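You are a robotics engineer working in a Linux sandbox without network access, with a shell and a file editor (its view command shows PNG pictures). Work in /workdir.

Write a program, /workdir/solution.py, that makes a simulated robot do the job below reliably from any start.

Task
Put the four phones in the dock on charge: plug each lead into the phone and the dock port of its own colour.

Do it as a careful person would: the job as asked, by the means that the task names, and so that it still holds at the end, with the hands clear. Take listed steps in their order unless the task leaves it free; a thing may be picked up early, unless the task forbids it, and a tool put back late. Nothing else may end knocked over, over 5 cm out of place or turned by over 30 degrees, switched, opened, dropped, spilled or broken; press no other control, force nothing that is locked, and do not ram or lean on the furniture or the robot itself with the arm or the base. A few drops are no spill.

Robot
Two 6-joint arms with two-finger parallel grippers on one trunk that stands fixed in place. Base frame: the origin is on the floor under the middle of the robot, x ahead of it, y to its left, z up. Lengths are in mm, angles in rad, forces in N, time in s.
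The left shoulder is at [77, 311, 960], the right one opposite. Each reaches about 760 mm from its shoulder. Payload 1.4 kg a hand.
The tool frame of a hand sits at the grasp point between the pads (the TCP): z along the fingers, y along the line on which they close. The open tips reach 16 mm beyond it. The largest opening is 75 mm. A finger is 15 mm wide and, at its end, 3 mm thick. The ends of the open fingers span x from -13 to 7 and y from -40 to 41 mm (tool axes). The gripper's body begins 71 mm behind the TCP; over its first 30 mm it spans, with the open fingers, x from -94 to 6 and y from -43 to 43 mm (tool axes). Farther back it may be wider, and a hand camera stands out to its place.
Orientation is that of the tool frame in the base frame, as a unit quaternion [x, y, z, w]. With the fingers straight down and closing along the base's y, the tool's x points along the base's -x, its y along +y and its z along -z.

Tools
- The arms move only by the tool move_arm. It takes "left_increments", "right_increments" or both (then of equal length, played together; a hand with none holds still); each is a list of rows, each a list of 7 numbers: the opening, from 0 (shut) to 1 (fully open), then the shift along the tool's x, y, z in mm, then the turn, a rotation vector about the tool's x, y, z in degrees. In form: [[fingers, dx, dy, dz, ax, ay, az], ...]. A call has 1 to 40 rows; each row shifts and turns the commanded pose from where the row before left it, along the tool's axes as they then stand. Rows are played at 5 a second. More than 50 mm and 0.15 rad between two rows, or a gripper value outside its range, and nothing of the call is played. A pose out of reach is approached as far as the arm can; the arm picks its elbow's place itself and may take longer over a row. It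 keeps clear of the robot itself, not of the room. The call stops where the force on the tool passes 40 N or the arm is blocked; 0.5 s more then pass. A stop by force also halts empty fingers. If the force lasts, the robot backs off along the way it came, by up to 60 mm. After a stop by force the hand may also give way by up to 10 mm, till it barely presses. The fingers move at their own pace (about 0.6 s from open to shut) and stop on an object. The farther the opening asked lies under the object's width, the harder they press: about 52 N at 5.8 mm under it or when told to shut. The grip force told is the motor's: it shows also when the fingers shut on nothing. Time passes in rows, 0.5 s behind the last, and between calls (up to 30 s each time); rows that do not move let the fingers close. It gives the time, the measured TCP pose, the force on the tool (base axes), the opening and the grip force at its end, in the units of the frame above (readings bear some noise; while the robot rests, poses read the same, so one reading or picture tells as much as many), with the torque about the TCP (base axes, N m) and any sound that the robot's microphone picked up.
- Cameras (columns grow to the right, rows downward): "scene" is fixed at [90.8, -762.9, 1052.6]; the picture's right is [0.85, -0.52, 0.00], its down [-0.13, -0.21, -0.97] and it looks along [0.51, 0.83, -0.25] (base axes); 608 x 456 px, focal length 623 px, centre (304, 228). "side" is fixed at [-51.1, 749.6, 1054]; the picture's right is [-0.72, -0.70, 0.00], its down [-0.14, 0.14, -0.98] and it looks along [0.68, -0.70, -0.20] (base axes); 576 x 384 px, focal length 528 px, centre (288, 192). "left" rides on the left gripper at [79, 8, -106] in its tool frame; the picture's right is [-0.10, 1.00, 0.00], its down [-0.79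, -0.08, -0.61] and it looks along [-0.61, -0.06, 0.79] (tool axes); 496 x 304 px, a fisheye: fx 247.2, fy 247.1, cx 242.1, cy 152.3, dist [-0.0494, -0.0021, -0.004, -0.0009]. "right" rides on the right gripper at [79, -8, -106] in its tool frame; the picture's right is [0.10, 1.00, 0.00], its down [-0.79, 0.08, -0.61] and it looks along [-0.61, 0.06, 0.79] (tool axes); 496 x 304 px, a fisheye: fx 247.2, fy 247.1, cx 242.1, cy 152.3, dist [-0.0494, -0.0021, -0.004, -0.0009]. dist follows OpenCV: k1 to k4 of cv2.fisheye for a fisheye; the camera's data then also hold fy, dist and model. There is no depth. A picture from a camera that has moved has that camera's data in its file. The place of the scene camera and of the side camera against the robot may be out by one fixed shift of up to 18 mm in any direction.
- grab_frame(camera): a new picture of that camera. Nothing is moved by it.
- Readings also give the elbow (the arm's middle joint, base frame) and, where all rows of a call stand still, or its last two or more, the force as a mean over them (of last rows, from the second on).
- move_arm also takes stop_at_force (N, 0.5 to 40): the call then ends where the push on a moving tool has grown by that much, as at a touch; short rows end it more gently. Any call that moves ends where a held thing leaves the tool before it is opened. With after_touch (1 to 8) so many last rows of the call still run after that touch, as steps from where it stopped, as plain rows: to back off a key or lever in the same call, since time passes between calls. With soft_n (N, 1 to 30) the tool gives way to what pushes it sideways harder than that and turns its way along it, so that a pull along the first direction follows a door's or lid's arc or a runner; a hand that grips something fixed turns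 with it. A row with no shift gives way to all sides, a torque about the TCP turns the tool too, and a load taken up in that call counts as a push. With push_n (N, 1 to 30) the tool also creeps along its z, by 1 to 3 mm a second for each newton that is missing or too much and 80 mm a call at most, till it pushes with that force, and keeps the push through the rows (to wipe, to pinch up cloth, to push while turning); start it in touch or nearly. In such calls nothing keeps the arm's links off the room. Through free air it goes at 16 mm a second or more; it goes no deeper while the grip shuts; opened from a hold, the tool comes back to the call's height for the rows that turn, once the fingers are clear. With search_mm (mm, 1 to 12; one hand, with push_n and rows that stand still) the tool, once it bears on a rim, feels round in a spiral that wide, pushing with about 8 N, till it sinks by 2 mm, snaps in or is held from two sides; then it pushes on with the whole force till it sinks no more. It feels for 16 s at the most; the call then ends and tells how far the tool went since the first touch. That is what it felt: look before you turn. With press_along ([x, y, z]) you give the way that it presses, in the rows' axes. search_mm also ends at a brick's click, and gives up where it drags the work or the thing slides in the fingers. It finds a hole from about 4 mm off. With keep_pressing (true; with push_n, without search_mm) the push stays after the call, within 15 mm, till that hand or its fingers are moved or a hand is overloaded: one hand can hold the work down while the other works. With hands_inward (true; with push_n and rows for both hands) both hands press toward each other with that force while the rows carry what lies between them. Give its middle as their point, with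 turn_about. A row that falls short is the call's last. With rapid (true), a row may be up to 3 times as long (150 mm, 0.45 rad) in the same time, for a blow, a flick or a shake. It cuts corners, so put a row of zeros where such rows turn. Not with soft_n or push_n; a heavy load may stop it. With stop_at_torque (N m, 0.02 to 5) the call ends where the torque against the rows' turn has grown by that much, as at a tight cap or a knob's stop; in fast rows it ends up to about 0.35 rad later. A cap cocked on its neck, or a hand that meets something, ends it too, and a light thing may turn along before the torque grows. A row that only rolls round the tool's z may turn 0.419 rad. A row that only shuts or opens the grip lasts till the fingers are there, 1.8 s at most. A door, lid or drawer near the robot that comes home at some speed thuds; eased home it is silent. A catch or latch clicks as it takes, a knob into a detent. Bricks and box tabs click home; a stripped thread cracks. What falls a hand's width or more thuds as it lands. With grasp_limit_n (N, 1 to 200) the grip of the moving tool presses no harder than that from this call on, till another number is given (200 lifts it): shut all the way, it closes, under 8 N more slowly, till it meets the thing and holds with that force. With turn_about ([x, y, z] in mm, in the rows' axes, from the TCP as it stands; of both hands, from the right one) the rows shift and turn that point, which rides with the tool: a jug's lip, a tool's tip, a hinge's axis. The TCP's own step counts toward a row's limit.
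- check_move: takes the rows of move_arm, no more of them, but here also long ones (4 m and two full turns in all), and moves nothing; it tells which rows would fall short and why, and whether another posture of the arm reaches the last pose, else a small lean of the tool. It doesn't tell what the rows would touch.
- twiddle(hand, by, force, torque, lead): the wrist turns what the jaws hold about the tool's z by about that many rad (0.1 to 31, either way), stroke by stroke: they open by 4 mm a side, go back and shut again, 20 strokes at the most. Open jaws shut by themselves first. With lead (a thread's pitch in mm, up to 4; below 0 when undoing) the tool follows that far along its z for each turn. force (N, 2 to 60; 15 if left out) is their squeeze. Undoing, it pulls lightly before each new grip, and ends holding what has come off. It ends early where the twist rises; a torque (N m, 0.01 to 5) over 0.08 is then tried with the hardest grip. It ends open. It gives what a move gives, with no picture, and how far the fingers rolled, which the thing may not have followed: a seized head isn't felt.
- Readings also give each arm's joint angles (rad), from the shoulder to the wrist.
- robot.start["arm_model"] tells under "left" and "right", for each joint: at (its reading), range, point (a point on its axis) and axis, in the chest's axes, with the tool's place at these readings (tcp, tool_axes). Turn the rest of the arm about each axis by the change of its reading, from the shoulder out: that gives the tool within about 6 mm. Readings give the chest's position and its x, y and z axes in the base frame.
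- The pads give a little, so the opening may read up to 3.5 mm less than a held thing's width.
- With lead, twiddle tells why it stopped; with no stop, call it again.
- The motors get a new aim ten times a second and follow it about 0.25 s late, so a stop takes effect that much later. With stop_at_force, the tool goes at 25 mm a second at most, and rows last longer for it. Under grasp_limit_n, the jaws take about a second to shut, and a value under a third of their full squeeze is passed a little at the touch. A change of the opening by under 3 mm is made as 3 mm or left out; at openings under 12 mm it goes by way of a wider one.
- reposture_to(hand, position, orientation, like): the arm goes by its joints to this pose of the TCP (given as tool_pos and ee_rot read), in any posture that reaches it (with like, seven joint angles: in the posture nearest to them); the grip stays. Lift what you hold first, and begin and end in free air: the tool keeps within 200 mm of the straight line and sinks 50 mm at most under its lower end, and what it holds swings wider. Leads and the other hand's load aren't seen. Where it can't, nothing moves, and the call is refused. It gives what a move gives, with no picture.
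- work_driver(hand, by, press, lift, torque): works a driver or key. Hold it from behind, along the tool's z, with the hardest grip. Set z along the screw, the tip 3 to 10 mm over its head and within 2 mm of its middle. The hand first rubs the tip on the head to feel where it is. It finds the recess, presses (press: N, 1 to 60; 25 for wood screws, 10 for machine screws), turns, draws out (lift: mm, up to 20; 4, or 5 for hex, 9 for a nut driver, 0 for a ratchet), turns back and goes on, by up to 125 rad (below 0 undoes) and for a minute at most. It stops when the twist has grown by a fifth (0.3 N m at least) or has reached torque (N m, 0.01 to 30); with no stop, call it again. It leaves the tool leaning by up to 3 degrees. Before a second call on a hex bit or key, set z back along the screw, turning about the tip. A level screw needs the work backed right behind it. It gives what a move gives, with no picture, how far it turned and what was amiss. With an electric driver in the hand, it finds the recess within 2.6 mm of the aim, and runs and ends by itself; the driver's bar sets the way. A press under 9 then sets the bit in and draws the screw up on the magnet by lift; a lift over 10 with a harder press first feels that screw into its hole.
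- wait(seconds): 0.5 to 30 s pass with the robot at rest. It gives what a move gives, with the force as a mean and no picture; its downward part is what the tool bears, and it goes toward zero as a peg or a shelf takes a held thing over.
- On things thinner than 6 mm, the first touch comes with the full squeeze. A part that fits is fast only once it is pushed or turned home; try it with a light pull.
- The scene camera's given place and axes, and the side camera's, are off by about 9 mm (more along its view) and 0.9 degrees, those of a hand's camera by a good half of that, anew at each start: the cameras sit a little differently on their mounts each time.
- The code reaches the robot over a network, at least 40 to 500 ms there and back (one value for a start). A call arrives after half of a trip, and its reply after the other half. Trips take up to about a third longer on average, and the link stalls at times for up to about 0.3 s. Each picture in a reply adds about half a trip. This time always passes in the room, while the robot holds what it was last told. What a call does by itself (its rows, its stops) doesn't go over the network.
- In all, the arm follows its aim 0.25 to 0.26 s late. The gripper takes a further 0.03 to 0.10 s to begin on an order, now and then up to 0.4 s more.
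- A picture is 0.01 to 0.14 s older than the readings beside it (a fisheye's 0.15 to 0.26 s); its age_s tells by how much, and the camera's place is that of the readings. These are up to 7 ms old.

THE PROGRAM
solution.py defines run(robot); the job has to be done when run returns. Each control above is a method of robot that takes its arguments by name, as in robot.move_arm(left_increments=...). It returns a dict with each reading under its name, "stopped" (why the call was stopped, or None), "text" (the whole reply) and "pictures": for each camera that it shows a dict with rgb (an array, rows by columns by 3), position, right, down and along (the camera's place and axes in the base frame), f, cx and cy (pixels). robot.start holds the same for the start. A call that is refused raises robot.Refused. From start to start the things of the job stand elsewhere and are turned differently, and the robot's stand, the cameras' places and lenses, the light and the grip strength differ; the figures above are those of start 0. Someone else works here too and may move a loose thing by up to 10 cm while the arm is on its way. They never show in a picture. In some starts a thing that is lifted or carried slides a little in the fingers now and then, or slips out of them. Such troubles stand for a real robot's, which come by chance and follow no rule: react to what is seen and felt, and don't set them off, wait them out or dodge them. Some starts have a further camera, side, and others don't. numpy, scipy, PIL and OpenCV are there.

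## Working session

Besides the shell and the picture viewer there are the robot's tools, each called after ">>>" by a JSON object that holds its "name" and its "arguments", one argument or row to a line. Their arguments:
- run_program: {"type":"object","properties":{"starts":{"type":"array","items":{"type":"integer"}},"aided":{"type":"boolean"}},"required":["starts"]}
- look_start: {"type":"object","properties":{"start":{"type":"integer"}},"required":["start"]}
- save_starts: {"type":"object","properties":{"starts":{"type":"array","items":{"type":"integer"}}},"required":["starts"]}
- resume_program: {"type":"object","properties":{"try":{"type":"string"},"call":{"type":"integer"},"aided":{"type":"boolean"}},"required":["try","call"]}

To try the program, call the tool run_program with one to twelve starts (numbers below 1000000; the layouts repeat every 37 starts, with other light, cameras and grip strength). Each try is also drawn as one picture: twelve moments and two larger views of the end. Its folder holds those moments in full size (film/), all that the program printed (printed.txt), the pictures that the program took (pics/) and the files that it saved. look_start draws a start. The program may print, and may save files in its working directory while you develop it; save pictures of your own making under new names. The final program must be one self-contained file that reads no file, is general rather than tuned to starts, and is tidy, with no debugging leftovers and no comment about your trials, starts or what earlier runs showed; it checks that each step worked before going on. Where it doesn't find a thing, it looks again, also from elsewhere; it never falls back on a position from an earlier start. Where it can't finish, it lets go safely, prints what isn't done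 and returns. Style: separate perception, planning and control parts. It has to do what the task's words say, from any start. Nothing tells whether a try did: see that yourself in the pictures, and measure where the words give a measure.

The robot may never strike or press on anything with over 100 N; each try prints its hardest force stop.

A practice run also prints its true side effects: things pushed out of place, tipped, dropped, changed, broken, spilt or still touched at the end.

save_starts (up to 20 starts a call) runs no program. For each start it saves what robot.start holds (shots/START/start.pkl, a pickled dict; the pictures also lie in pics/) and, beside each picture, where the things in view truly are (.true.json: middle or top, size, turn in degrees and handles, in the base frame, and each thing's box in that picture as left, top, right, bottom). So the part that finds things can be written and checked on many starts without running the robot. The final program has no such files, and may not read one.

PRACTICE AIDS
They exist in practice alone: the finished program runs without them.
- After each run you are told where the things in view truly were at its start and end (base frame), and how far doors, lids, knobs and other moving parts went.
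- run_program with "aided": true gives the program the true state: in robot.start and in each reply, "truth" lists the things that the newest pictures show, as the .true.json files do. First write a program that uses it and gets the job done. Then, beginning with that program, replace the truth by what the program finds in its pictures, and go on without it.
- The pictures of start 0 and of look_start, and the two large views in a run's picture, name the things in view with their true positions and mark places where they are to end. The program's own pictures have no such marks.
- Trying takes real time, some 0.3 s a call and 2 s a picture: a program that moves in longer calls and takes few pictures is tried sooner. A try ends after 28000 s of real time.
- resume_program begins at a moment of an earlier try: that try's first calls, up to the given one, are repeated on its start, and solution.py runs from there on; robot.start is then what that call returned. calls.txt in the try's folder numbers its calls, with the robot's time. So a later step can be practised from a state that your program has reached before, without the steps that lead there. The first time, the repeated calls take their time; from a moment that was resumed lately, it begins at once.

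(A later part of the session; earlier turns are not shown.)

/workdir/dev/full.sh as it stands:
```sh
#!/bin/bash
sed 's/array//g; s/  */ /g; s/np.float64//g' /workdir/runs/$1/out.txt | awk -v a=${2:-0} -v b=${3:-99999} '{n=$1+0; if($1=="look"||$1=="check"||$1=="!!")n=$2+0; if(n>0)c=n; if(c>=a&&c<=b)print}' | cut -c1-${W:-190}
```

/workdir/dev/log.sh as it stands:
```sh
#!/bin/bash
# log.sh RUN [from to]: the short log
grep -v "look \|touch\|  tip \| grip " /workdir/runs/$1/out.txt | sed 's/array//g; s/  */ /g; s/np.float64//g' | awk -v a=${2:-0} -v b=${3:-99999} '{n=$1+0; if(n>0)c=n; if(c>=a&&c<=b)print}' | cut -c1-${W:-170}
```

```bash
cd /workdir; bash dev/log.sh 023_start1 | head -150
```

```text
20 located left [479.3 75.8 714.6 3. 0.2 0.3 0.3 -2. 1.7 0.4] [-0.4 -3.2 3. ]
40 located right [479.4 72.3 708.6 2.7 0.3 0.9 0.4 -2.7 0.9 3.9] [ 0.1 -0.4 -2.6]
== connect 1 t 27
frozen job042 at call 42
 45 plugs purple [('wide', ([164., 261., 4., -18.]), 0.99), ('slim', ([152., 221., 4., -18.]), 0.99)]
 48 plugs purple [('wide', ([167., 259., 3., -18.]), 0.91), ('slim', ([153., 218., 4., -19.]), 0.82)]
55 picked slim w 11.7 [ 0.8 -0. -0.9 0. -0.4 0. ] (0.88, 0.88)
 56 carry [([153., 220., 22.]), ([153., 250., 22.]), ([-21., 250., 22.]), ([-21., 41., 22.]), ([-21., 41., 33.])]
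65 hold [ 63.5 -165.2 45.3 20.7 -20.5 -0.3] [-1.1 -0.3 27. ]
 66 in hand [-0.5 -1. 0. ] (([-36., 43., 30.]), -1, 89)
 73 lined up [-2.2 0.6 -0.6 -0.2 0.1 -0. ] (256, 0.92) [-2.2 1.3 -0.4] (([-23., 42., 51.]), -1, 90)
 75 tip [ 1.3 0. 1.7 0.1 -0.4 0.2] F [-5.6 0.2 -0.6] (([-20., 42., 53.]), -1, 90)
 77 tip [ 2.6 0.1 1.5 0.1 -0. 0.5] F [-12.2 -0.1 -0.8] (([-18., 42., 53.]), -1, 89)
 79 tip [ 4.1 0.3 2. 0.3 -0.3 0.3] F [-14.5 -1. -3. ] (([-17., 42., 53.]), 0, 90)
 80 heard: snap
 81 pushed True [-2.5 1.3 2.8] (([-13., 43., 51.]), -1, 89)
93 seated slim purple -0.1 [0.88, 0.48, 0.42] {'wide': (([ -1., 212., 4.]), 42, 90), 'slim': (([-13., 43., 52.]), -1, 90)}
 96 plugs purple [('wide', ([ 7., 221., 5., 43.]), 1.0)]
== connect 0 t 76
frozen job096 at call 96
 99 plugs yellow [('wide', ([ 63., 382., 4., -21.]), 0.96), ('slim', ([ 48., 344., 3., -16.]), 0.8)]
 102 plugs yellow [('slim', ([ 49., 342., 2., -21.]), 0.92), ('wide', ([ 64., 382., 3., -22.]), 0.93)]
111 picked slim w 11.7 [-1.3 -0. -1. 0.8 0.1 -0. ] (0.82, 0.82)
 112 carry [([ 46., 343., 22.]), ([ 46., 343., 22.]), ([-21., 250., 22.]), ([-21., 123., 22.]), ([-21., 123., 33.])]
120 hold [ 40.8 -86.7 40.8 28.2 -32.5 -0.7] [-1.6 -2. 28.1]
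 121 in hand [-0.1 -0.2 0. ] (([-32., 124., 31.]), -1, 90)
 132 lined up [-2.3 0.1 -0.3 0. -0.1 0. ] (216, 0.9) [ 1.5 0.4 -0.1] (([-21., 124., 50.]), -1, 91)
 134 tip [-0. -0.7 0.3 0.1 0.2 0.2] F [-5.5 1. -0.4] (([-19., 123., 51.]), 0, 91)
 136 tip [ 0.8 -0.7 1.2 0.1 0.3 0.2] F [-9.1 -1.3 -0.7] (([-18., 123., 52.]), 0, 91)
 138 tip [ 2.4 -0.2 1.9 0.3 -0.1 -0. ] F [-13.8 -0.7 -2.2] (([-16., 124., 52.]), 0, 91)
 139 heard: snap
 140 pushed True [-3. 0.8 8.6] (([-15., 122., 51.]), 1, 91)
152 seated slim yellow 0.2 [0.85, 0.48, 0.42] {'wide': (([-33., 283., 4.]), 49, 90), 'slim': (([-15., 122., 51.]), 0, 91)}
 155 plugs yellow [('wide', ([-23., 295., 4., 51.]), 0.84)]
 158 plugs yellow [('wide', ([-20., 296., 3., 48.]), 0.9)]
167 picked wide w 14.6 [-1. 0. -1. -0.2 0. 0. ] (0.86, 0.86)
 168 carry [([-21., 294., 22.]), ([-23., 205., 22.]), ([-23., 205., 22.])]
176 hold [ 41.5 -5.5 38.9 34.5 -33. -0.5] [-1. -1.4 27.3]
 177 in hand [-0. -0.1 0. ] (([-41., 207., 21.]), 1, 90)
 184 lined up [-2. -0.2 -0.3 0. 0.5 0. ] (101, 0.83) [-2. -0.3 1.3] (([-27., 164., 22.]), 0, 90)
 186 tip [ 2. -0.4 -0. -0.3 -0.3 -0. ] F [-1.8 -0.3 -2.9] (([-23., 163., 22.]), 0, 90)
 188 tip [ 4.6 -0.7 -0.4 -0.1 -0.1 -0.1] F [-8.6 -0.9 -5.6] (([-22., 163., 22.]), 0, 90)
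 190 tip [ 6.7 -1.2 -0.5 -0.2 0.1 -0.4] F [-12.8 -1.4 -5.8] (([-20., 163., 22.]), 0, 89)
 192 tip [ 6.2 -0.5 -0. 0. 0.6 -0.2] F [-16. -1.2 -8. ] (([-19., 163., 23.]), 0, 89)
 194 tip [10.1 -1.6 1.8 0.8 -1. 0.2] F [-16.5 0.7 -10.9] (([-18., 163., 24.]), 1, 84)
 196 tip [ 8.4 -0.9 2.7 0.7 -0.4 -0.2] F [-18.8 -2.2 -10.1] (([-18., 164., 24.]), 1, 83)
 198 tip [ 6.4 0.1 3.1 0.5 4.6 -0.1] F [-24. -2. 1.] (([-17., 164., 26.]), 0, 78)
 199 heard: snap
 200 pushed True [1.1 1.3 3.8] (([-14., 164., 24.]), 2, 82)
212 seated wide yellow 0.7 [0.86, 0.37, 0.37] {'wide': (([-14., 164., 23.]), 1, 86), 'slim': (([-14., 123., 51.]), 0, 91)}
== connect 2 t 183
frozen job212 at call 212
 217 plugs green [('wide', ([ 111., -237., 4., -17.]), 0.7), ('slim', ([ 93., -275., 3., -17.]), 0.73)]
 220 plugs green [('wide', ([ 113., -240., 3., -24.]), 0.66), ('slim', ([ 94., -279., 3., -29.]), 0.7)]
229 picked wide w 14.8 [-0.5 -0. -1. 0.3 0. -0. ] (0.57, 0.6)
 230 carry [([ 110., -239., 22.]), ([ 110., -250., 22.]), ([ -23., -250., 22.]), ([ -23., -123., 22.]), ([ -23., -123., 22.])]
237 hold [66.9 84.8 48.2 0.1 -9.4 0.5] [-2.8 0.9 28.3]
 238 in hand [-0.2 -0.3 0. ] (([ -23., -137., 22.]), -1, 94)
 247 lined up [-3.1 -0.1 -0.1 0. -0.3 -0.2] (113, 0.91) [-2.1 -1.1 0. ] (([-24., -83., 21.]), 1, 91)
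 249 tip [-0. 0.2 0.6 -0.1 -0.2 -0.1] F [-4.1 1.3 1.2] (([-21., -83., 22.]), 1, 91)
 251 tip [ 1.9 0.5 0.7 -0.1 -0.3 0. ] F [-12.4 -0.2 -1.1] (([-19., -82., 22.]), 1, 91)
 253 tip [ 3.1 0.4 0.7 0. 0. -0. ] F [-13.7 3.1 -0.3] (([-17., -82., 22.]), 1, 91)
 254 heard: snap
 255 pushed True [-0.7 1.8 6.2] (([-13., -83., 22.]), 0, 91)
267 seated wide green 0.3 [0.71, 0.54, 0.4] {'wide': (([-13., -83., 22.]), 0, 90), 'slim': (([ 18., -215., 4.]), -54, 90)}
 270 plugs green [('slim', ([ 27., -226., 3., -51.]), 0.85)]
 273 plugs green [('slim', ([ 26., -227., 3., -55.]), 0.87)]
 276 plugs green []
284 picked slim w 11.9 [-1.9 0. -1. -0.6 -0.1 -0. ] (0.82, 0.82)
291 put down [ -59.8 -117. 0. -55.1 -5.9 0.6]
 296 plugs green [('slim', ([ -31., -235., 4., -63.]), 0.89)]
 299 plugs green [('slim', ([ -31., -236., 3., -65.]), 0.87)]
306 picked slim w 11.7 [-0.9 -0. -1.2 0.2 0.5 -0. ] (0.82, 0.82)
 307 carry [([ -33., -234., 42.]), ([-21., -41., 42.]), ([-21., -41., 33.])]
315 hold [ 65.4 165.5 47.9 0. -9.4 0.5] [-1.9 -0.2 26.8]
 316 in hand [-0.2 -0.4 0. ] (([-33., -45., 30.]), 1, 91)
 321 lined up [-3. 0.1 0. -0.1 0. 0.1] (166, 0.85) [0.4 0.9 1.3] (([-22., -41., 50.]), 0, 91)
 323 tip [-0.2 1. 0.1 0.2 0.2 -0.1] F [-4.4 1.1 1.1] (([-20., -40., 51.]), 1, 91)
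 325 tip [1.6 1.5 0.1 0.3 0.1 0. ] F [-8.6 1.3 -0.1] (([-18., -40., 51.]), 1, 91)
 327 tip [ 2.8 1.2 0.1 0.2 0.1 -0. ] F [-16.9 -0.6 -0.7] (([-17., -40., 51.]), 1, 91)
 328 heard: snap
 329 pushed True [-3.3 -3.5 3.7] (([-14., -42., 51.]), 0, 91)
341 seated slim green 0.2 [0.67, 0.42, 0.27] {'wide': (([-13., -83., 22.]), 0, 90), 'slim': (([-14., -42., 51.]), 0, 90)}
== connect 3 t 301
frozen job341 at call 341
 344 plugs orange [('wide', ([ 47., -370., 4., -37.]), 0.79), ('slim', ([ 21., -404., 3., -42.]), 0.82)]
 347 plugs orange [('wide', ([ 47., -373., 3., -38.]), 0.87), ('slim', ([ 19., -406., 4., -44.]), 0.61)]
365 picked wide w 14.8 [-0.5 -0. -1. 0.3 0.1 -0. ] (0.74, 0.86)
 366 carry [([ 44., -370., 22.]), ([ 44., -370., 22.]), ([ -23., -250., 22.]), ([ -23., -205., 22.]), ([ -23., -205., 22.])]
373 hold [ 64.8 4.1 43.7 -25.8 -20.2 0.7] [-3.3 2. 27.1]
 374 in hand [-0.1 -0.2 0. ] (([ -32., -205., 20.]), 0, 90)
 400 lined up [-1.2 0.3 0. 0.1 0.2 -0.3] (68, 0.81) [ 0.7 -0.1 0.6] (([ -23., -165., 22.]), 0, 90)
 402 tip [ 1.1 0.6 0.2 -0.2 -0.5 -0.1] F [-4.1 -1.3 -2. ] (([ -22., -164., 22.]), 0, 91)
 404 tip [ 2.7 0.8 -0.2 -0.4 -0.2 0.4] F [-8.9 0.9 -1.9] (([ -20., -164., 22.]), -1, 91)
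 406 tip [ 4.3 0.8 0.2 -0.4 0. 0.3] F [-14.5 0.5 -4.9] (([ -18., -164., 22.]), 0, 90)
 407 heard: snap
 408 pushed True [-5. -2.8 8.3] (([ -14., -164., 23.]), 0, 87)
420 seated wide orange -0.2 [0.94, 0.37, 0.29] {'wide': (([ -14., -164., 23.]), 0, 88), 'slim': (([ -29., -336., 4.]), -48, 90)}
 423 plugs orange []
 426 plugs orange [('slim', ([ -20., -346., 4., -50.]), 0.83)]
 429 plugs orange [('slim', ([ -19., -349., 3., -49.]), 0.85)]
441 picked slim w 11.7 [-1.5 -0. -1.2 0.3 0.6 -0. ] (0.79, 0.79)
 442 carry [([ -23., -348., 42.]), ([ -21., -123., 42.]), ([ -21., -123., 33.])]
449 hold [67.8 83.8 47.1 -0.1 -9.4 0.4] [-3.3 0.7 27.4]
 450 in hand [-0.1 -0.2 0. ] (([ -32., -126., 32.]), 0, 90)
 457 lined up [-3.1 -0.4 0.4 -0.1 -0.1 -0.2] (117, 0.85) [-1.6 0.1 7.1] (([ -21., -124., 50.]), 0, 91)
 459 tip [-1. 0.4 0.7 -0. -0. -0.3] F [-6.9 2.6 7.3] (([ -19., -123., 51.]), 0, 91)
 461 tip [ 0.9 0.6 0.8 0.2 -0.1 -0.1] F [-15. -2.9 2.7] (([ -17., -123., 51.]), 1, 91)
 462 heard: snap
 463 pushed True [-5.3 -0.4 11.2] (([ -13., -124., 51.]), 0, 90)
475 seated slim orange 0.3 [0.94, 0.91, 0.48] {'wide': (([ -14., -165., 22.]), -1, 89), 'slim': (([ -13., -124., 51.]), 0, 90)}
480 seated slim yellow 0.3 [0.94, 0.94, 0.42] {'wide': (([-14., 164., 22.]), 0, 90), 'slim': (([-14., 123., 51.]), 0, 91)}
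483 seated wide yellow 0.7 [0.91, 0.57, 0.4] {'wide': (([-14., 164., 22.]), 0, 90), 'slim': (([-14., 123., 51.]), 0, 91)}
486 seated slim purple 0.8 [1.0, 1.0, 0.42] {'wide': (([-12., 208., 4.]), 44, 90), 'slim': (([-14., 42., 51.]), 0, 91)}
491 seated slim green 0.2 [0.53, 0.47, 0.25] {'wide': (([-13., -83., 22.]), 0, 90), 'slim': (([-14., -42., 51.]), 0, 90)}
494 seated wide green -2.0 [0.66, 0.57, 0.51] {'wide': (([-13., -83., 22.]), 0, 90), 'slim': (([-14., -42., 51.]), 0, 90)}
497 seated slim orange -2.6 [0.94, 0.64, 0.55] {'wide': (([ -14., -165., 22.]), -1, 89), 'slim': (([ -13., -124., 51.]), 0, 90)}
500 seated wide orange 0.3 [0.97, 0.49, 0.4] {'wide': (([ -14., -165., 22.]), -1, 89), 'slim': (([ -13., -124., 51.]), 0, 90)}
== connect 1 t 426
frozen job500 at call 500
 505 plugs purple [('wide', ([ -3., 218., 5., 45.]), 0.99)]
508 seated slim yellow 0.3 [0.94, 0.94, 0.36] {'wide': (([-14., 164., 22.]), 0, 90), 'slim': (([-14., 123., 51.]), 0, 91)}
511 seated wide yellow 1.0 [0.89, 0.54, 0.4] {'wide': (([-14., 164., 22.]), 0, 90), 'slim': (([-14., 123., 51.]), 0, 91)}
514 seated slim purple 0.8 [0.97, 0.97, 0.45] {'wide': (([-12., 208., 4.]), 44, 90), 'slim': (([-14., 42., 51.]), 0, 91)}
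519 seated slim green None [0.42, 0.42, 0.21] {'wide': (([-13., -83., 22.]), 0, 90), 'slim': (([-14., -42., 51.]), 0, 90)}
522 seated slim green 0.3 [0.67, 0.3, 0.24] {'wide': (([-13., -83., 22.]), 0, 90), 'slim': (([-14., -42., 51.]), 0, 90)}
525 seated wide green -0.7 [0.66, 0.37, 0.43] {'wide': (([-13., -83., 22.]), 0, 90), 'slim': (([-14., -42., 51.]), 0, 90)}
528 seated slim orange 0.4 [0.97, 0.97, 0.58] {'wide': (([ -14., -165., 22.]), -1, 89), 'slim': (([ -13., -124., 51.]), 0, 90)}
531 seated wide orange 0.3 [0.89, 0.46, 0.37] {'wide': (([ -14., -165., 22.]), -1, 89), 'slim': (([ -13., -124., 51.]), 0, 90)}
== connect 1 t 439
frozen job531 at call 531
 536 plugs purple [('wide', ([ -3., 218., 5., 45.]), 0.99)]
539 seated slim yellow 0.4 [0.94, 0.94, 0.39] {'wide': (([-14., 164., 22.]), 0, 90), 'slim': (([-14., 123., 51.]), 0, 91)}
542 seated wide yellow 0.8 [0.83, 0.49, 0.46] {'wide': (([-14., 164., 22.]), 0, 90), 'slim': (([-14., 123., 51.]), 0, 91)}
545 seated slim purple 0.9 [0.91, 0.91, 0.42] {'wide': (([-12., 208., 4.]), 44, 90), 'slim': (([-14., 42., 51.]), 0, 91)}
550 seated slim green 0.4 [0.58, 0.33, 0.27] {'wide': (([-13., -83., 22.]), 0, 90), 'slim': (([-14., -42., 51.]), 0, 90)}
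553 seated wide green 0.1 [0.69, 0.49, 0.37] {'wide': (([-13., -83., 22.]), 0, 90), 'slim': (([-14., -42., 51.]), 0, 90)}
556 seated slim orange 0.5 [0.97, 0.7, 0.55] {'wide': (([ -14., -165., 22.]), -1, 89), 'slim': (([ -13., -124., 51.]), 0, 90)}
559 seated wide orange 0.2 [0.91, 0.37, 0.29] {'wide': (([ -14., -165., 22.]), -1, 89), 'slim': (([ -13., -124., 51.]), 0, 90)}
FINISHED 7 calls 561 clock 753.5
time 450.33013367652893
```

View /workdir/runs/023_start1/film.png

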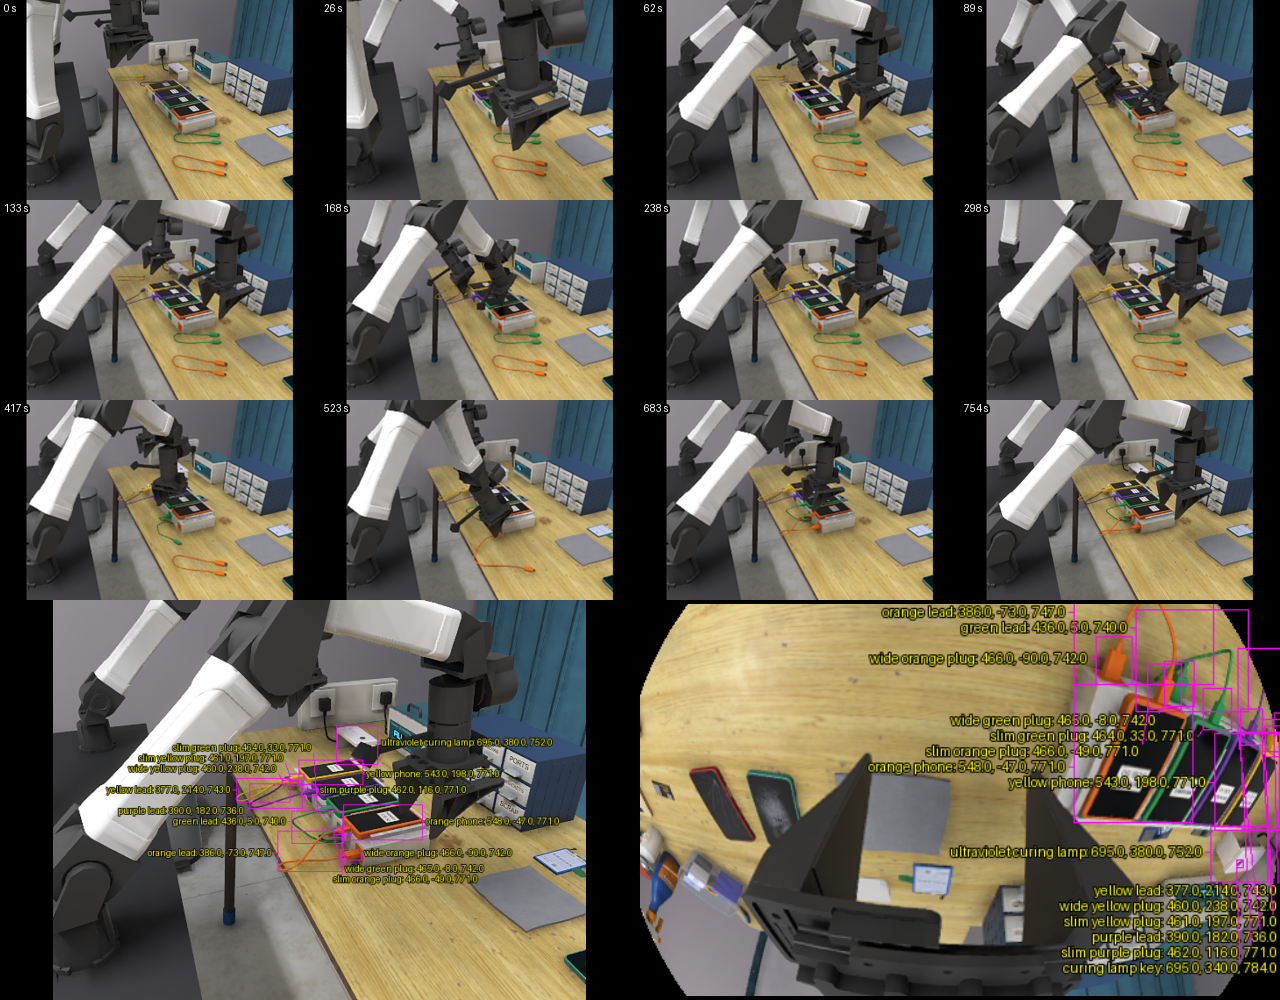

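```bash
cd /workdir; bash dev/full.sh 023_start1 93 97; bash dev/full.sh 023_start1 500 507;  bash dev/log.sh 023_start3 | grep -v "seated\|frozen" | head -120
```

```text
93 seated slim purple -0.1 [0.88, 0.48, 0.42] {'wide': (([ -1., 212., 4.]), 42, 90), 'slim': (([-13., 43., 52.]), -1, 90)}
 96 plugs purple [('wide', ([ 7., 221., 5., 43.]), 1.0)]
 96 grip wide None
 96 grip wide None
== connect 0 t 76
frozen job096 at call 96
500 seated wide orange 0.3 [0.97, 0.49, 0.4] {'wide': (([ -14., -165., 22.]), -1, 89), 'slim': (([ -13., -124., 51.]), 0, 90)}
== connect 1 t 426
frozen job500 at call 500
 505 plugs purple [('wide', ([ -3., 218., 5., 45.]), 0.99)]
 505 grip wide None
 505 grip wide None
20 located left [375.8 122.4 713.9 -2.7 -0. 0.3 0.4 -1.9 -1.4 2. ] [-0.6 -0.3 -9.3]
40 located right [372.8 130.1 712.8 -3. -0. 1.1 0.1 -1.1 -1.5 1. ] [-4. -0.7 7.5]
== connect 1 t 26
 45 plugs purple [('wide', ([125., 260., 4., 5.]), 0.98), ('slim', ([130., 217., 4., 4.]), 0.84)]
 48 plugs purple [('wide', ([130., 258., 4., 6.]), 0.63), ('slim', ([129., 215., 4., 5.]), 0.92)]
63 picked wide w 14.6 [ 0. -0. -1. 0. -0. 0.] (0.54, 0.83)
 64 carry [([122., 258., 22.]), ([122., 258., 22.]), ([-23., 250., 22.]), ([-23., 123., 22.]), ([-23., 123., 22.])]
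73 hold [ 66.9 -84.5 47.1 -0.3 -9. -1.3] [-0.9 -1.2 26.3]
 74 in hand [ -1.5 1.2 -15. ] (([-34., 123., 22.]), 1, 90)
74 TROUBLE in examine_plug the plug has tipped in the fingers
 !! 84 stopped in row 2 (left hand): the force on the tool passed its limit at 51 N (the readings are from after the stop); the commanded pose is now the measured one []
-- recover
 103 plugs purple []
 106 plugs purple []
 109 plugs purple []
 112 plugs purple [('wide', ([-42., 180., 4., 51.]), 0.95)]
 115 plugs purple [('wide', ([-43., 177., 4., 50.]), 0.96)]
 118 plugs purple []
 121 plugs purple []
 124 plugs purple []
 127 plugs purple []
127 plan pull None
== connect 0 t 87
 130 plugs yellow [('wide', ([ 50., 358., 4., 16.]), 0.93), ('slim', ([ 60., 315., 4., 14.]), 0.98)]
 133 plugs yellow [('wide', ([ 53., 357., 3., 14.]), 0.86), ('slim', ([ 62., 314., 2., 14.]), 0.94)]
150 picked slim w 11.8 [-0.6 0. -1.1 -0.2 0.3 0. ] (0.85, 0.88)
 151 carry [([ 57., 313., 22.]), ([ 57., 313., 22.]), ([-21., 250., 22.]), ([-21., 123., 22.]), ([-21., 123., 33.])]
158 hold [ 68.1 -86.9 46.6 -0.1 -9.4 -1.1] [ 1.1 0.4 29.6]
 159 in hand [-0.3 -0.5 0. ] (([-31., 122., 36.]), 1, 89)
 184 lined up [-2.3 -1.4 0. -0.1 -0. -0.4] (224, 0.85) [-1.7 0.2 1.5] (([-20., 121., 50.]), 0, 92)
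 186 tip [-0.8 -1. -0. -0.4 0.8 -0.2] F [-8.6 -0.2 2. ] (([-19., 121., 51.]), 0, 91)
 188 tip [ 0. -0.6 -0.1 -0.1 0.5 0.1] F [-13.1 1.1 -0.1] (([-18., 121., 51.]), 0, 91)
 190 tip [ 1.8 -0.2 0. 0.2 0.3 0.2] F [-15.3 0.7 -1. ] (([-17., 123., 51.]), 1, 92)
 191 heard: snap
 192 pushed True [-6.6 -0.6 12.8] (([-15., 123., 50.]), 0, 95)
 207 plugs yellow [('wide', ([-10., 290., 4., 46.]), 0.84)]
 210 plugs yellow [('wide', ([ -7., 292., 3., 43.]), 0.9)]
226 picked wide w 14.9 [-0.5 0. -1.1 -0.2 0.3 0. ] (0.83, 0.86)
 227 carry [([-11., 288., 22.]), ([-23., 205., 22.]), ([-23., 205., 22.])]
235 hold [ 43.4 -8.5 41.7 51. -33.3 -0.2] [-2.7 -3.2 24.8]
 236 in hand [-0. -0.1 0. ] (([-36., 206., 24.]), 1, 88)
 246 lined up [-1.5 0.1 0.3 0. -0.3 -0.1] (139, 0.85) [ 0.4 -0.6 -1.6] (([-25., 163., 21.]), 1, 90)
 248 tip [ 1.3 0.1 0.4 -0.1 -0.2 -0.1] F [-2.2 0.5 -1.1] (([-22., 163., 22.]), 1, 90)
 250 tip [ 2.9 0.1 0.6 -0. -0.1 0.4] F [-13.3 0.8 2.8] (([-20., 163., 22.]), 0, 90)
 251 heard: snap
 252 pushed True [-5.7 -0.1 13.6] (([-15., 164., 21.]), 0, 93)
== connect 2 t 191
 269 plugs green [('wide', ([ 150., -216., 4., 10.]), 0.93), ('slim', ([ 156., -258., 4., 9.]), 0.99)]
 272 plugs green [('wide', ([ 148., -218., 2., 8.]), 0.79), ('slim', ([ 154., -260., 2., 9.]), 0.88)]
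280 picked slim w 11.8 [ 1.5 -0. -1. 0.2 -0. 0. ] (0.88, 0.88)
 281 carry [([ 152., -260., 22.]), ([ 152., -260., 22.]), ([ -21., -250., 22.]), ([-21., -41., 22.]), ([-21., -41., 33.])]
290 hold [ 68.4 163.1 52.9 -0.1 -9.7 0.2] [-2.2 0.9 26.8]
 291 in hand [ 0. 0.1 -0.4] (([-37., -44., 26.]), 1, 91)
 298 lined up [-2.1 -0.1 -0.2 -0. 0.1 -0.2] (202, 0.87) [-1.3 -2.8 0.7] (([-23., -42., 51.]), 0, 91)
 300 tip [ 1.9 0.4 -0.3 -0.2 -0.5 -0.2] F [-2.8 2.9 0.4] (([-19., -41., 50.]), 0, 92)
 302 tip [ 2.3 0.1 -0.1 0.3 -0.5 -0.3] F [-11.7 0.9 -1.4] (([-19., -42., 51.]), 1, 92)
 304 tip [ 5. -0.6 0.3 0. -0.3 -0.4] F [-17.1 -3.5 -0.9] (([-16., -42., 51.]), 0, 92)
 305 heard: snap
 306 pushed True [-2.5 -3.9 3.3] (([-13., -43., 51.]), 0, 91)
 321 plugs green [('wide', ([ -54., -116., 5., -77.]), 0.97)]
== connect 3 t 238
 324 plugs orange [('slim', ([ 23., -345., 4., 32.]), 0.96)]
 327 plugs orange [('slim', ([ 21., -344., 3., 31.]), 0.95), ('wide', ([ -1., -307., 4., 30.]), 0.92)]
 330 plugs orange [('wide', ([ -0., -308., 3., 31.]), 0.94), ('slim', ([ 22., -344., 3., 32.]), 0.66)]
337 picked wide w 14.6 [-0.9 -0. -1.1 0.4 0.2 -0. ] (0.89, 0.89)
 338 carry [([ -2., -309., 22.]), ([ -2., -309., 22.]), ([ -23., -250., 22.]), ([ -23., -205., 22.]), ([ -23., -205., 22.])]
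347 hold [66.8 1. 51.5 -0.1 -9.5 0.3] [-0.4 0.9 26.1]
 348 in hand [-0.1 -0.3 0. ] (([ -35., -206., 19.]), 1, 90)
 365 lined up [-2.3 0.2 0. 0. 0. -0. ] (103, 0.8) [0.4 0.9 0.2] (([ -24., -165., 22.]), 0, 90)
 367 tip [ 2. 0.3 1.4 -0.1 -1. 0.2] F [-3.3 1.5 -3. ] (([ -20., -165., 23.]), 0, 91)
 369 tip [ 2.8 0.2 1.1 -0.7 -0.8 0.6] F [-9.5 2.1 -4.9] (([ -19., -165., 23.]), 0, 89)
 371 tip [ 5.1 0.3 1. -0.5 -0.6 0.4] F [-12. 5.1 -3.4] (([ -17., -165., 23.]), 0, 88)
 372 heard: snap
 373 pushed True [-1. -0.2 1.9] (([ -12., -165., 22.]), 0, 89)
 388 plugs orange [('slim', ([ -13., -324., 4., -47.]), 0.77)]
 391 plugs orange [('slim', ([ -9., -327., 3., -40.]), 0.95)]
399 picked slim w 11.8 [ 0.1 -0. -1. 0.3 -0. 0. ] (0.88, 0.88)
 400 carry [([ -13., -328., 42.]), ([ -21., -123., 42.]), ([ -21., -123., 33.])]
408 hold [67. 81.7 51.7 0.1 -9.7 0.1] [-1.6 0.7 26.4]
 409 in hand [-0.1 -0.2 0. ] (([ -35., -127., 30.]), 0, 90)
 416 lined up [-2.2 -0.3 0.1 0.2 -0.2 0.1] (160, 0.88) [ 1.4 1.4 -1.5] (([ -22., -124., 50.]), 1, 91)
 418 tip [ 0.7 0.5 0.3 0.1 -0.2 0.1] F [-4.3 1. 0. ] (([ -19., -123., 51.]), 1, 91)
 420 tip [ 2. 0.1 0.6 0.1 -0.2 -0.2] F [-9.3 1.4 -1.2] (([ -18., -124., 51.]), 1, 91)
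 422 tip [ 3.6 -0.1 0.7 0.1 -0.1 -0.1] F [-14.3 3.5 -2.2] (([ -16., -124., 51.]), 1, 91)
 423 heard: snap
 424 pushed True [-2.7 -0.6 6.2] (([ -13., -125., 51.]), 1, 91)
== connect 1 t 330
 460 plugs purple []
 463 plugs purple []
 466 plugs purple []
 469 plugs purple [('wide', ([-42., 180., 5., 49.]), 0.74), ('slim', ([-35., 148., 4., -31.]), 0.51)]
469 plan pull None
469 plan pull None
== connect 2 t 338
 474 plugs green [('wide', ([ -54., -116., 5., -77.]), 0.99)]
== connect 1 t 348
 498 plugs purple []
 501 plugs purple []
 504 plugs purple []
 507 plugs purple [('slim', ([-42., 180., 4., 47.]), 0.54), ('wide', ([-34., 150., 5., -28.]), 0.6)]
 510 plugs purple [('slim', ([-30., 158., 4., -28.]), 0.5)]
-- recover
 550 plugs purple []
 553 plugs purple []
 556 plugs purple []
 559 plugs purple [('wide', ([-44., 182., 4., 49.]), 0.73)]
 562 plugs purple [('wide', ([-43., 181., 5., 48.]), 0.74), ('slim', ([-24., 163., 3., 59.]), 0.66)]
571 picked wide w 14.9 [-0.8 0. -1.2 -0.1 0.4 0. ] (0.7, 0.74)
 572 carry [([-42., 176., 72.]), ([-23., 41., 72.]), ([-23., 41., 22.])]
 !! 573 stopped in row 11 (left hand): the held thing left the tool; the commanded pose is now the measured one []
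 573 heard: pop
-- recover
 585 plugs purple []
 588 plugs purple []
 591 plugs purple []
 594 plugs purple [('slim', ([-37., 143., 4., -59.]), 0.6)]
 597 plugs purple [('wide', ([-43., 175., 4., 38.]), 0.97)]
 600 plugs purple []
619 picked wide w 14.9 [-0.6 -0. -1.1 0.2 0.2 -0. ] (0.0, 0.83)
 620 carry [([-46., 177., 72.]), ([-23., 41., 72.]), ([-23., 41., 22.])]
```

```bash
cd /workdir; bash dev/full.sh 023_start3 55 100 | grep -v frozen; echo; bash dev/full.sh 023_start3 320 322;  bash dev/log.sh 023_start3 620 704| grep -v "seated\|frozen" | head -40
```

```text
 look 55 left [105. 255. 3. 6. -30. -0.] [0. 0. 0. 0. 0. 0.] None
 61 touch [ 99.8 254.3 2.6 5.4 -30. -0. ] aim [100.4 254.6] [ 0.5 -0.8 4. ]
 look 62 left [100. 254. 3. 5. -30. -0.] [0. 0. 0. 0. 0. 0.] None
63 picked wide w 14.6 [ 0. -0. -1. 0. -0. 0.] (0.54, 0.83)
 64 carry [([122., 258., 22.]), ([122., 258., 22.]), ([-23., 250., 22.]), ([-23., 123., 22.]), ([-23., 123., 22.])]
73 hold [ 66.9 -84.5 47.1 -0.3 -9. -1.3] [-0.9 -1.2 26.3]
 74 in hand [ -1.5 1.2 -15. ] (([-34., 123., 22.]), 1, 90)
74 TROUBLE in examine_plug the plug has tipped in the fingers
 !! 84 stopped in row 2 (left hand): the force on the tool passed its limit at 51 N (the readings are from after the stop); the commanded pose is now the measured one []
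84 TROUBLE in touch_bench the left arm was held up
-- recover

 321 plugs green [('wide', ([ -54., -116., 5., -77.]), 0.97)]
 321 grip wide None
 321 grip wide None
== connect 3 t 238
frozen job321 at call 321
 620 carry [([-46., 177., 72.]), ([-23., 41., 72.]), ([-23., 41., 22.])]
628 hold [ 67. -85.5 47.3 0.1 -9.4 -0.8] [ 0.7 -0.2 25.7]
 629 in hand [-0.2 -0.4 0. ] (([-34., 45., 21.]), 0, 89)
 635 lined up [-2.7 0.2 -0.6 -0.1 0. 0.2] (89, 0.95) [-1.4 0.1 -0.5] (([-22., 83., 21.]), 0, 90)
 637 tip [-0.8 -0.2 0.2 0.2 -0.5 -0.2] F [-3.8 -0.7 0.4] (([-20., 82., 22.]), 0, 91)
 639 tip [-0.1 -0.1 0.4 0.2 0.2 -0.2] F [-8.3 -0.3 -3. ] (([-19., 82., 22.]), 0, 89)
 641 tip [ 1.2 -0.2 0.8 0.2 0.2 -0.2] F [-9.1 -1. -6.8] (([-19., 82., 23.]), 0, 89)
 643 tip [ 2.1 -0.2 0.8 0. 0.5 -0.3] F [-17.2 0.1 -5.9] (([-18., 82., 23.]), 0, 88)
 645 tip [ 2.6 -0.2 0.8 -0. 0.4 -0.4] F [-17.1 0.1 -2.7] (([-18., 82., 23.]), 0, 88)
 647 tip [ 2.8 -0.1 0.9 0.1 0.5 -0.5] F [-15.1 -1.8 -9.3] (([-18., 82., 23.]), 0, 88)
 649 tip [ 3.4 -0.2 1.3 -0.1 4.5 -0.1] F [-19.2 0. -8.1] (([-17., 82., 24.]), -1, 83)
 650 heard: snap
 651 pushed True [-7.4 0.7 12.7] (([-14., 82., 22.]), 0, 90)
 666 plugs purple []
 669 plugs purple [('slim', ([-40., 135., 3., 62.]), 0.94)]
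== connect 2 t 521
 674 plugs green [('wide', ([ -54., -115., 5., -78.]), 0.99)]
FINISHED 5 calls 704 clock 914.3
time 534.4468796253204
```

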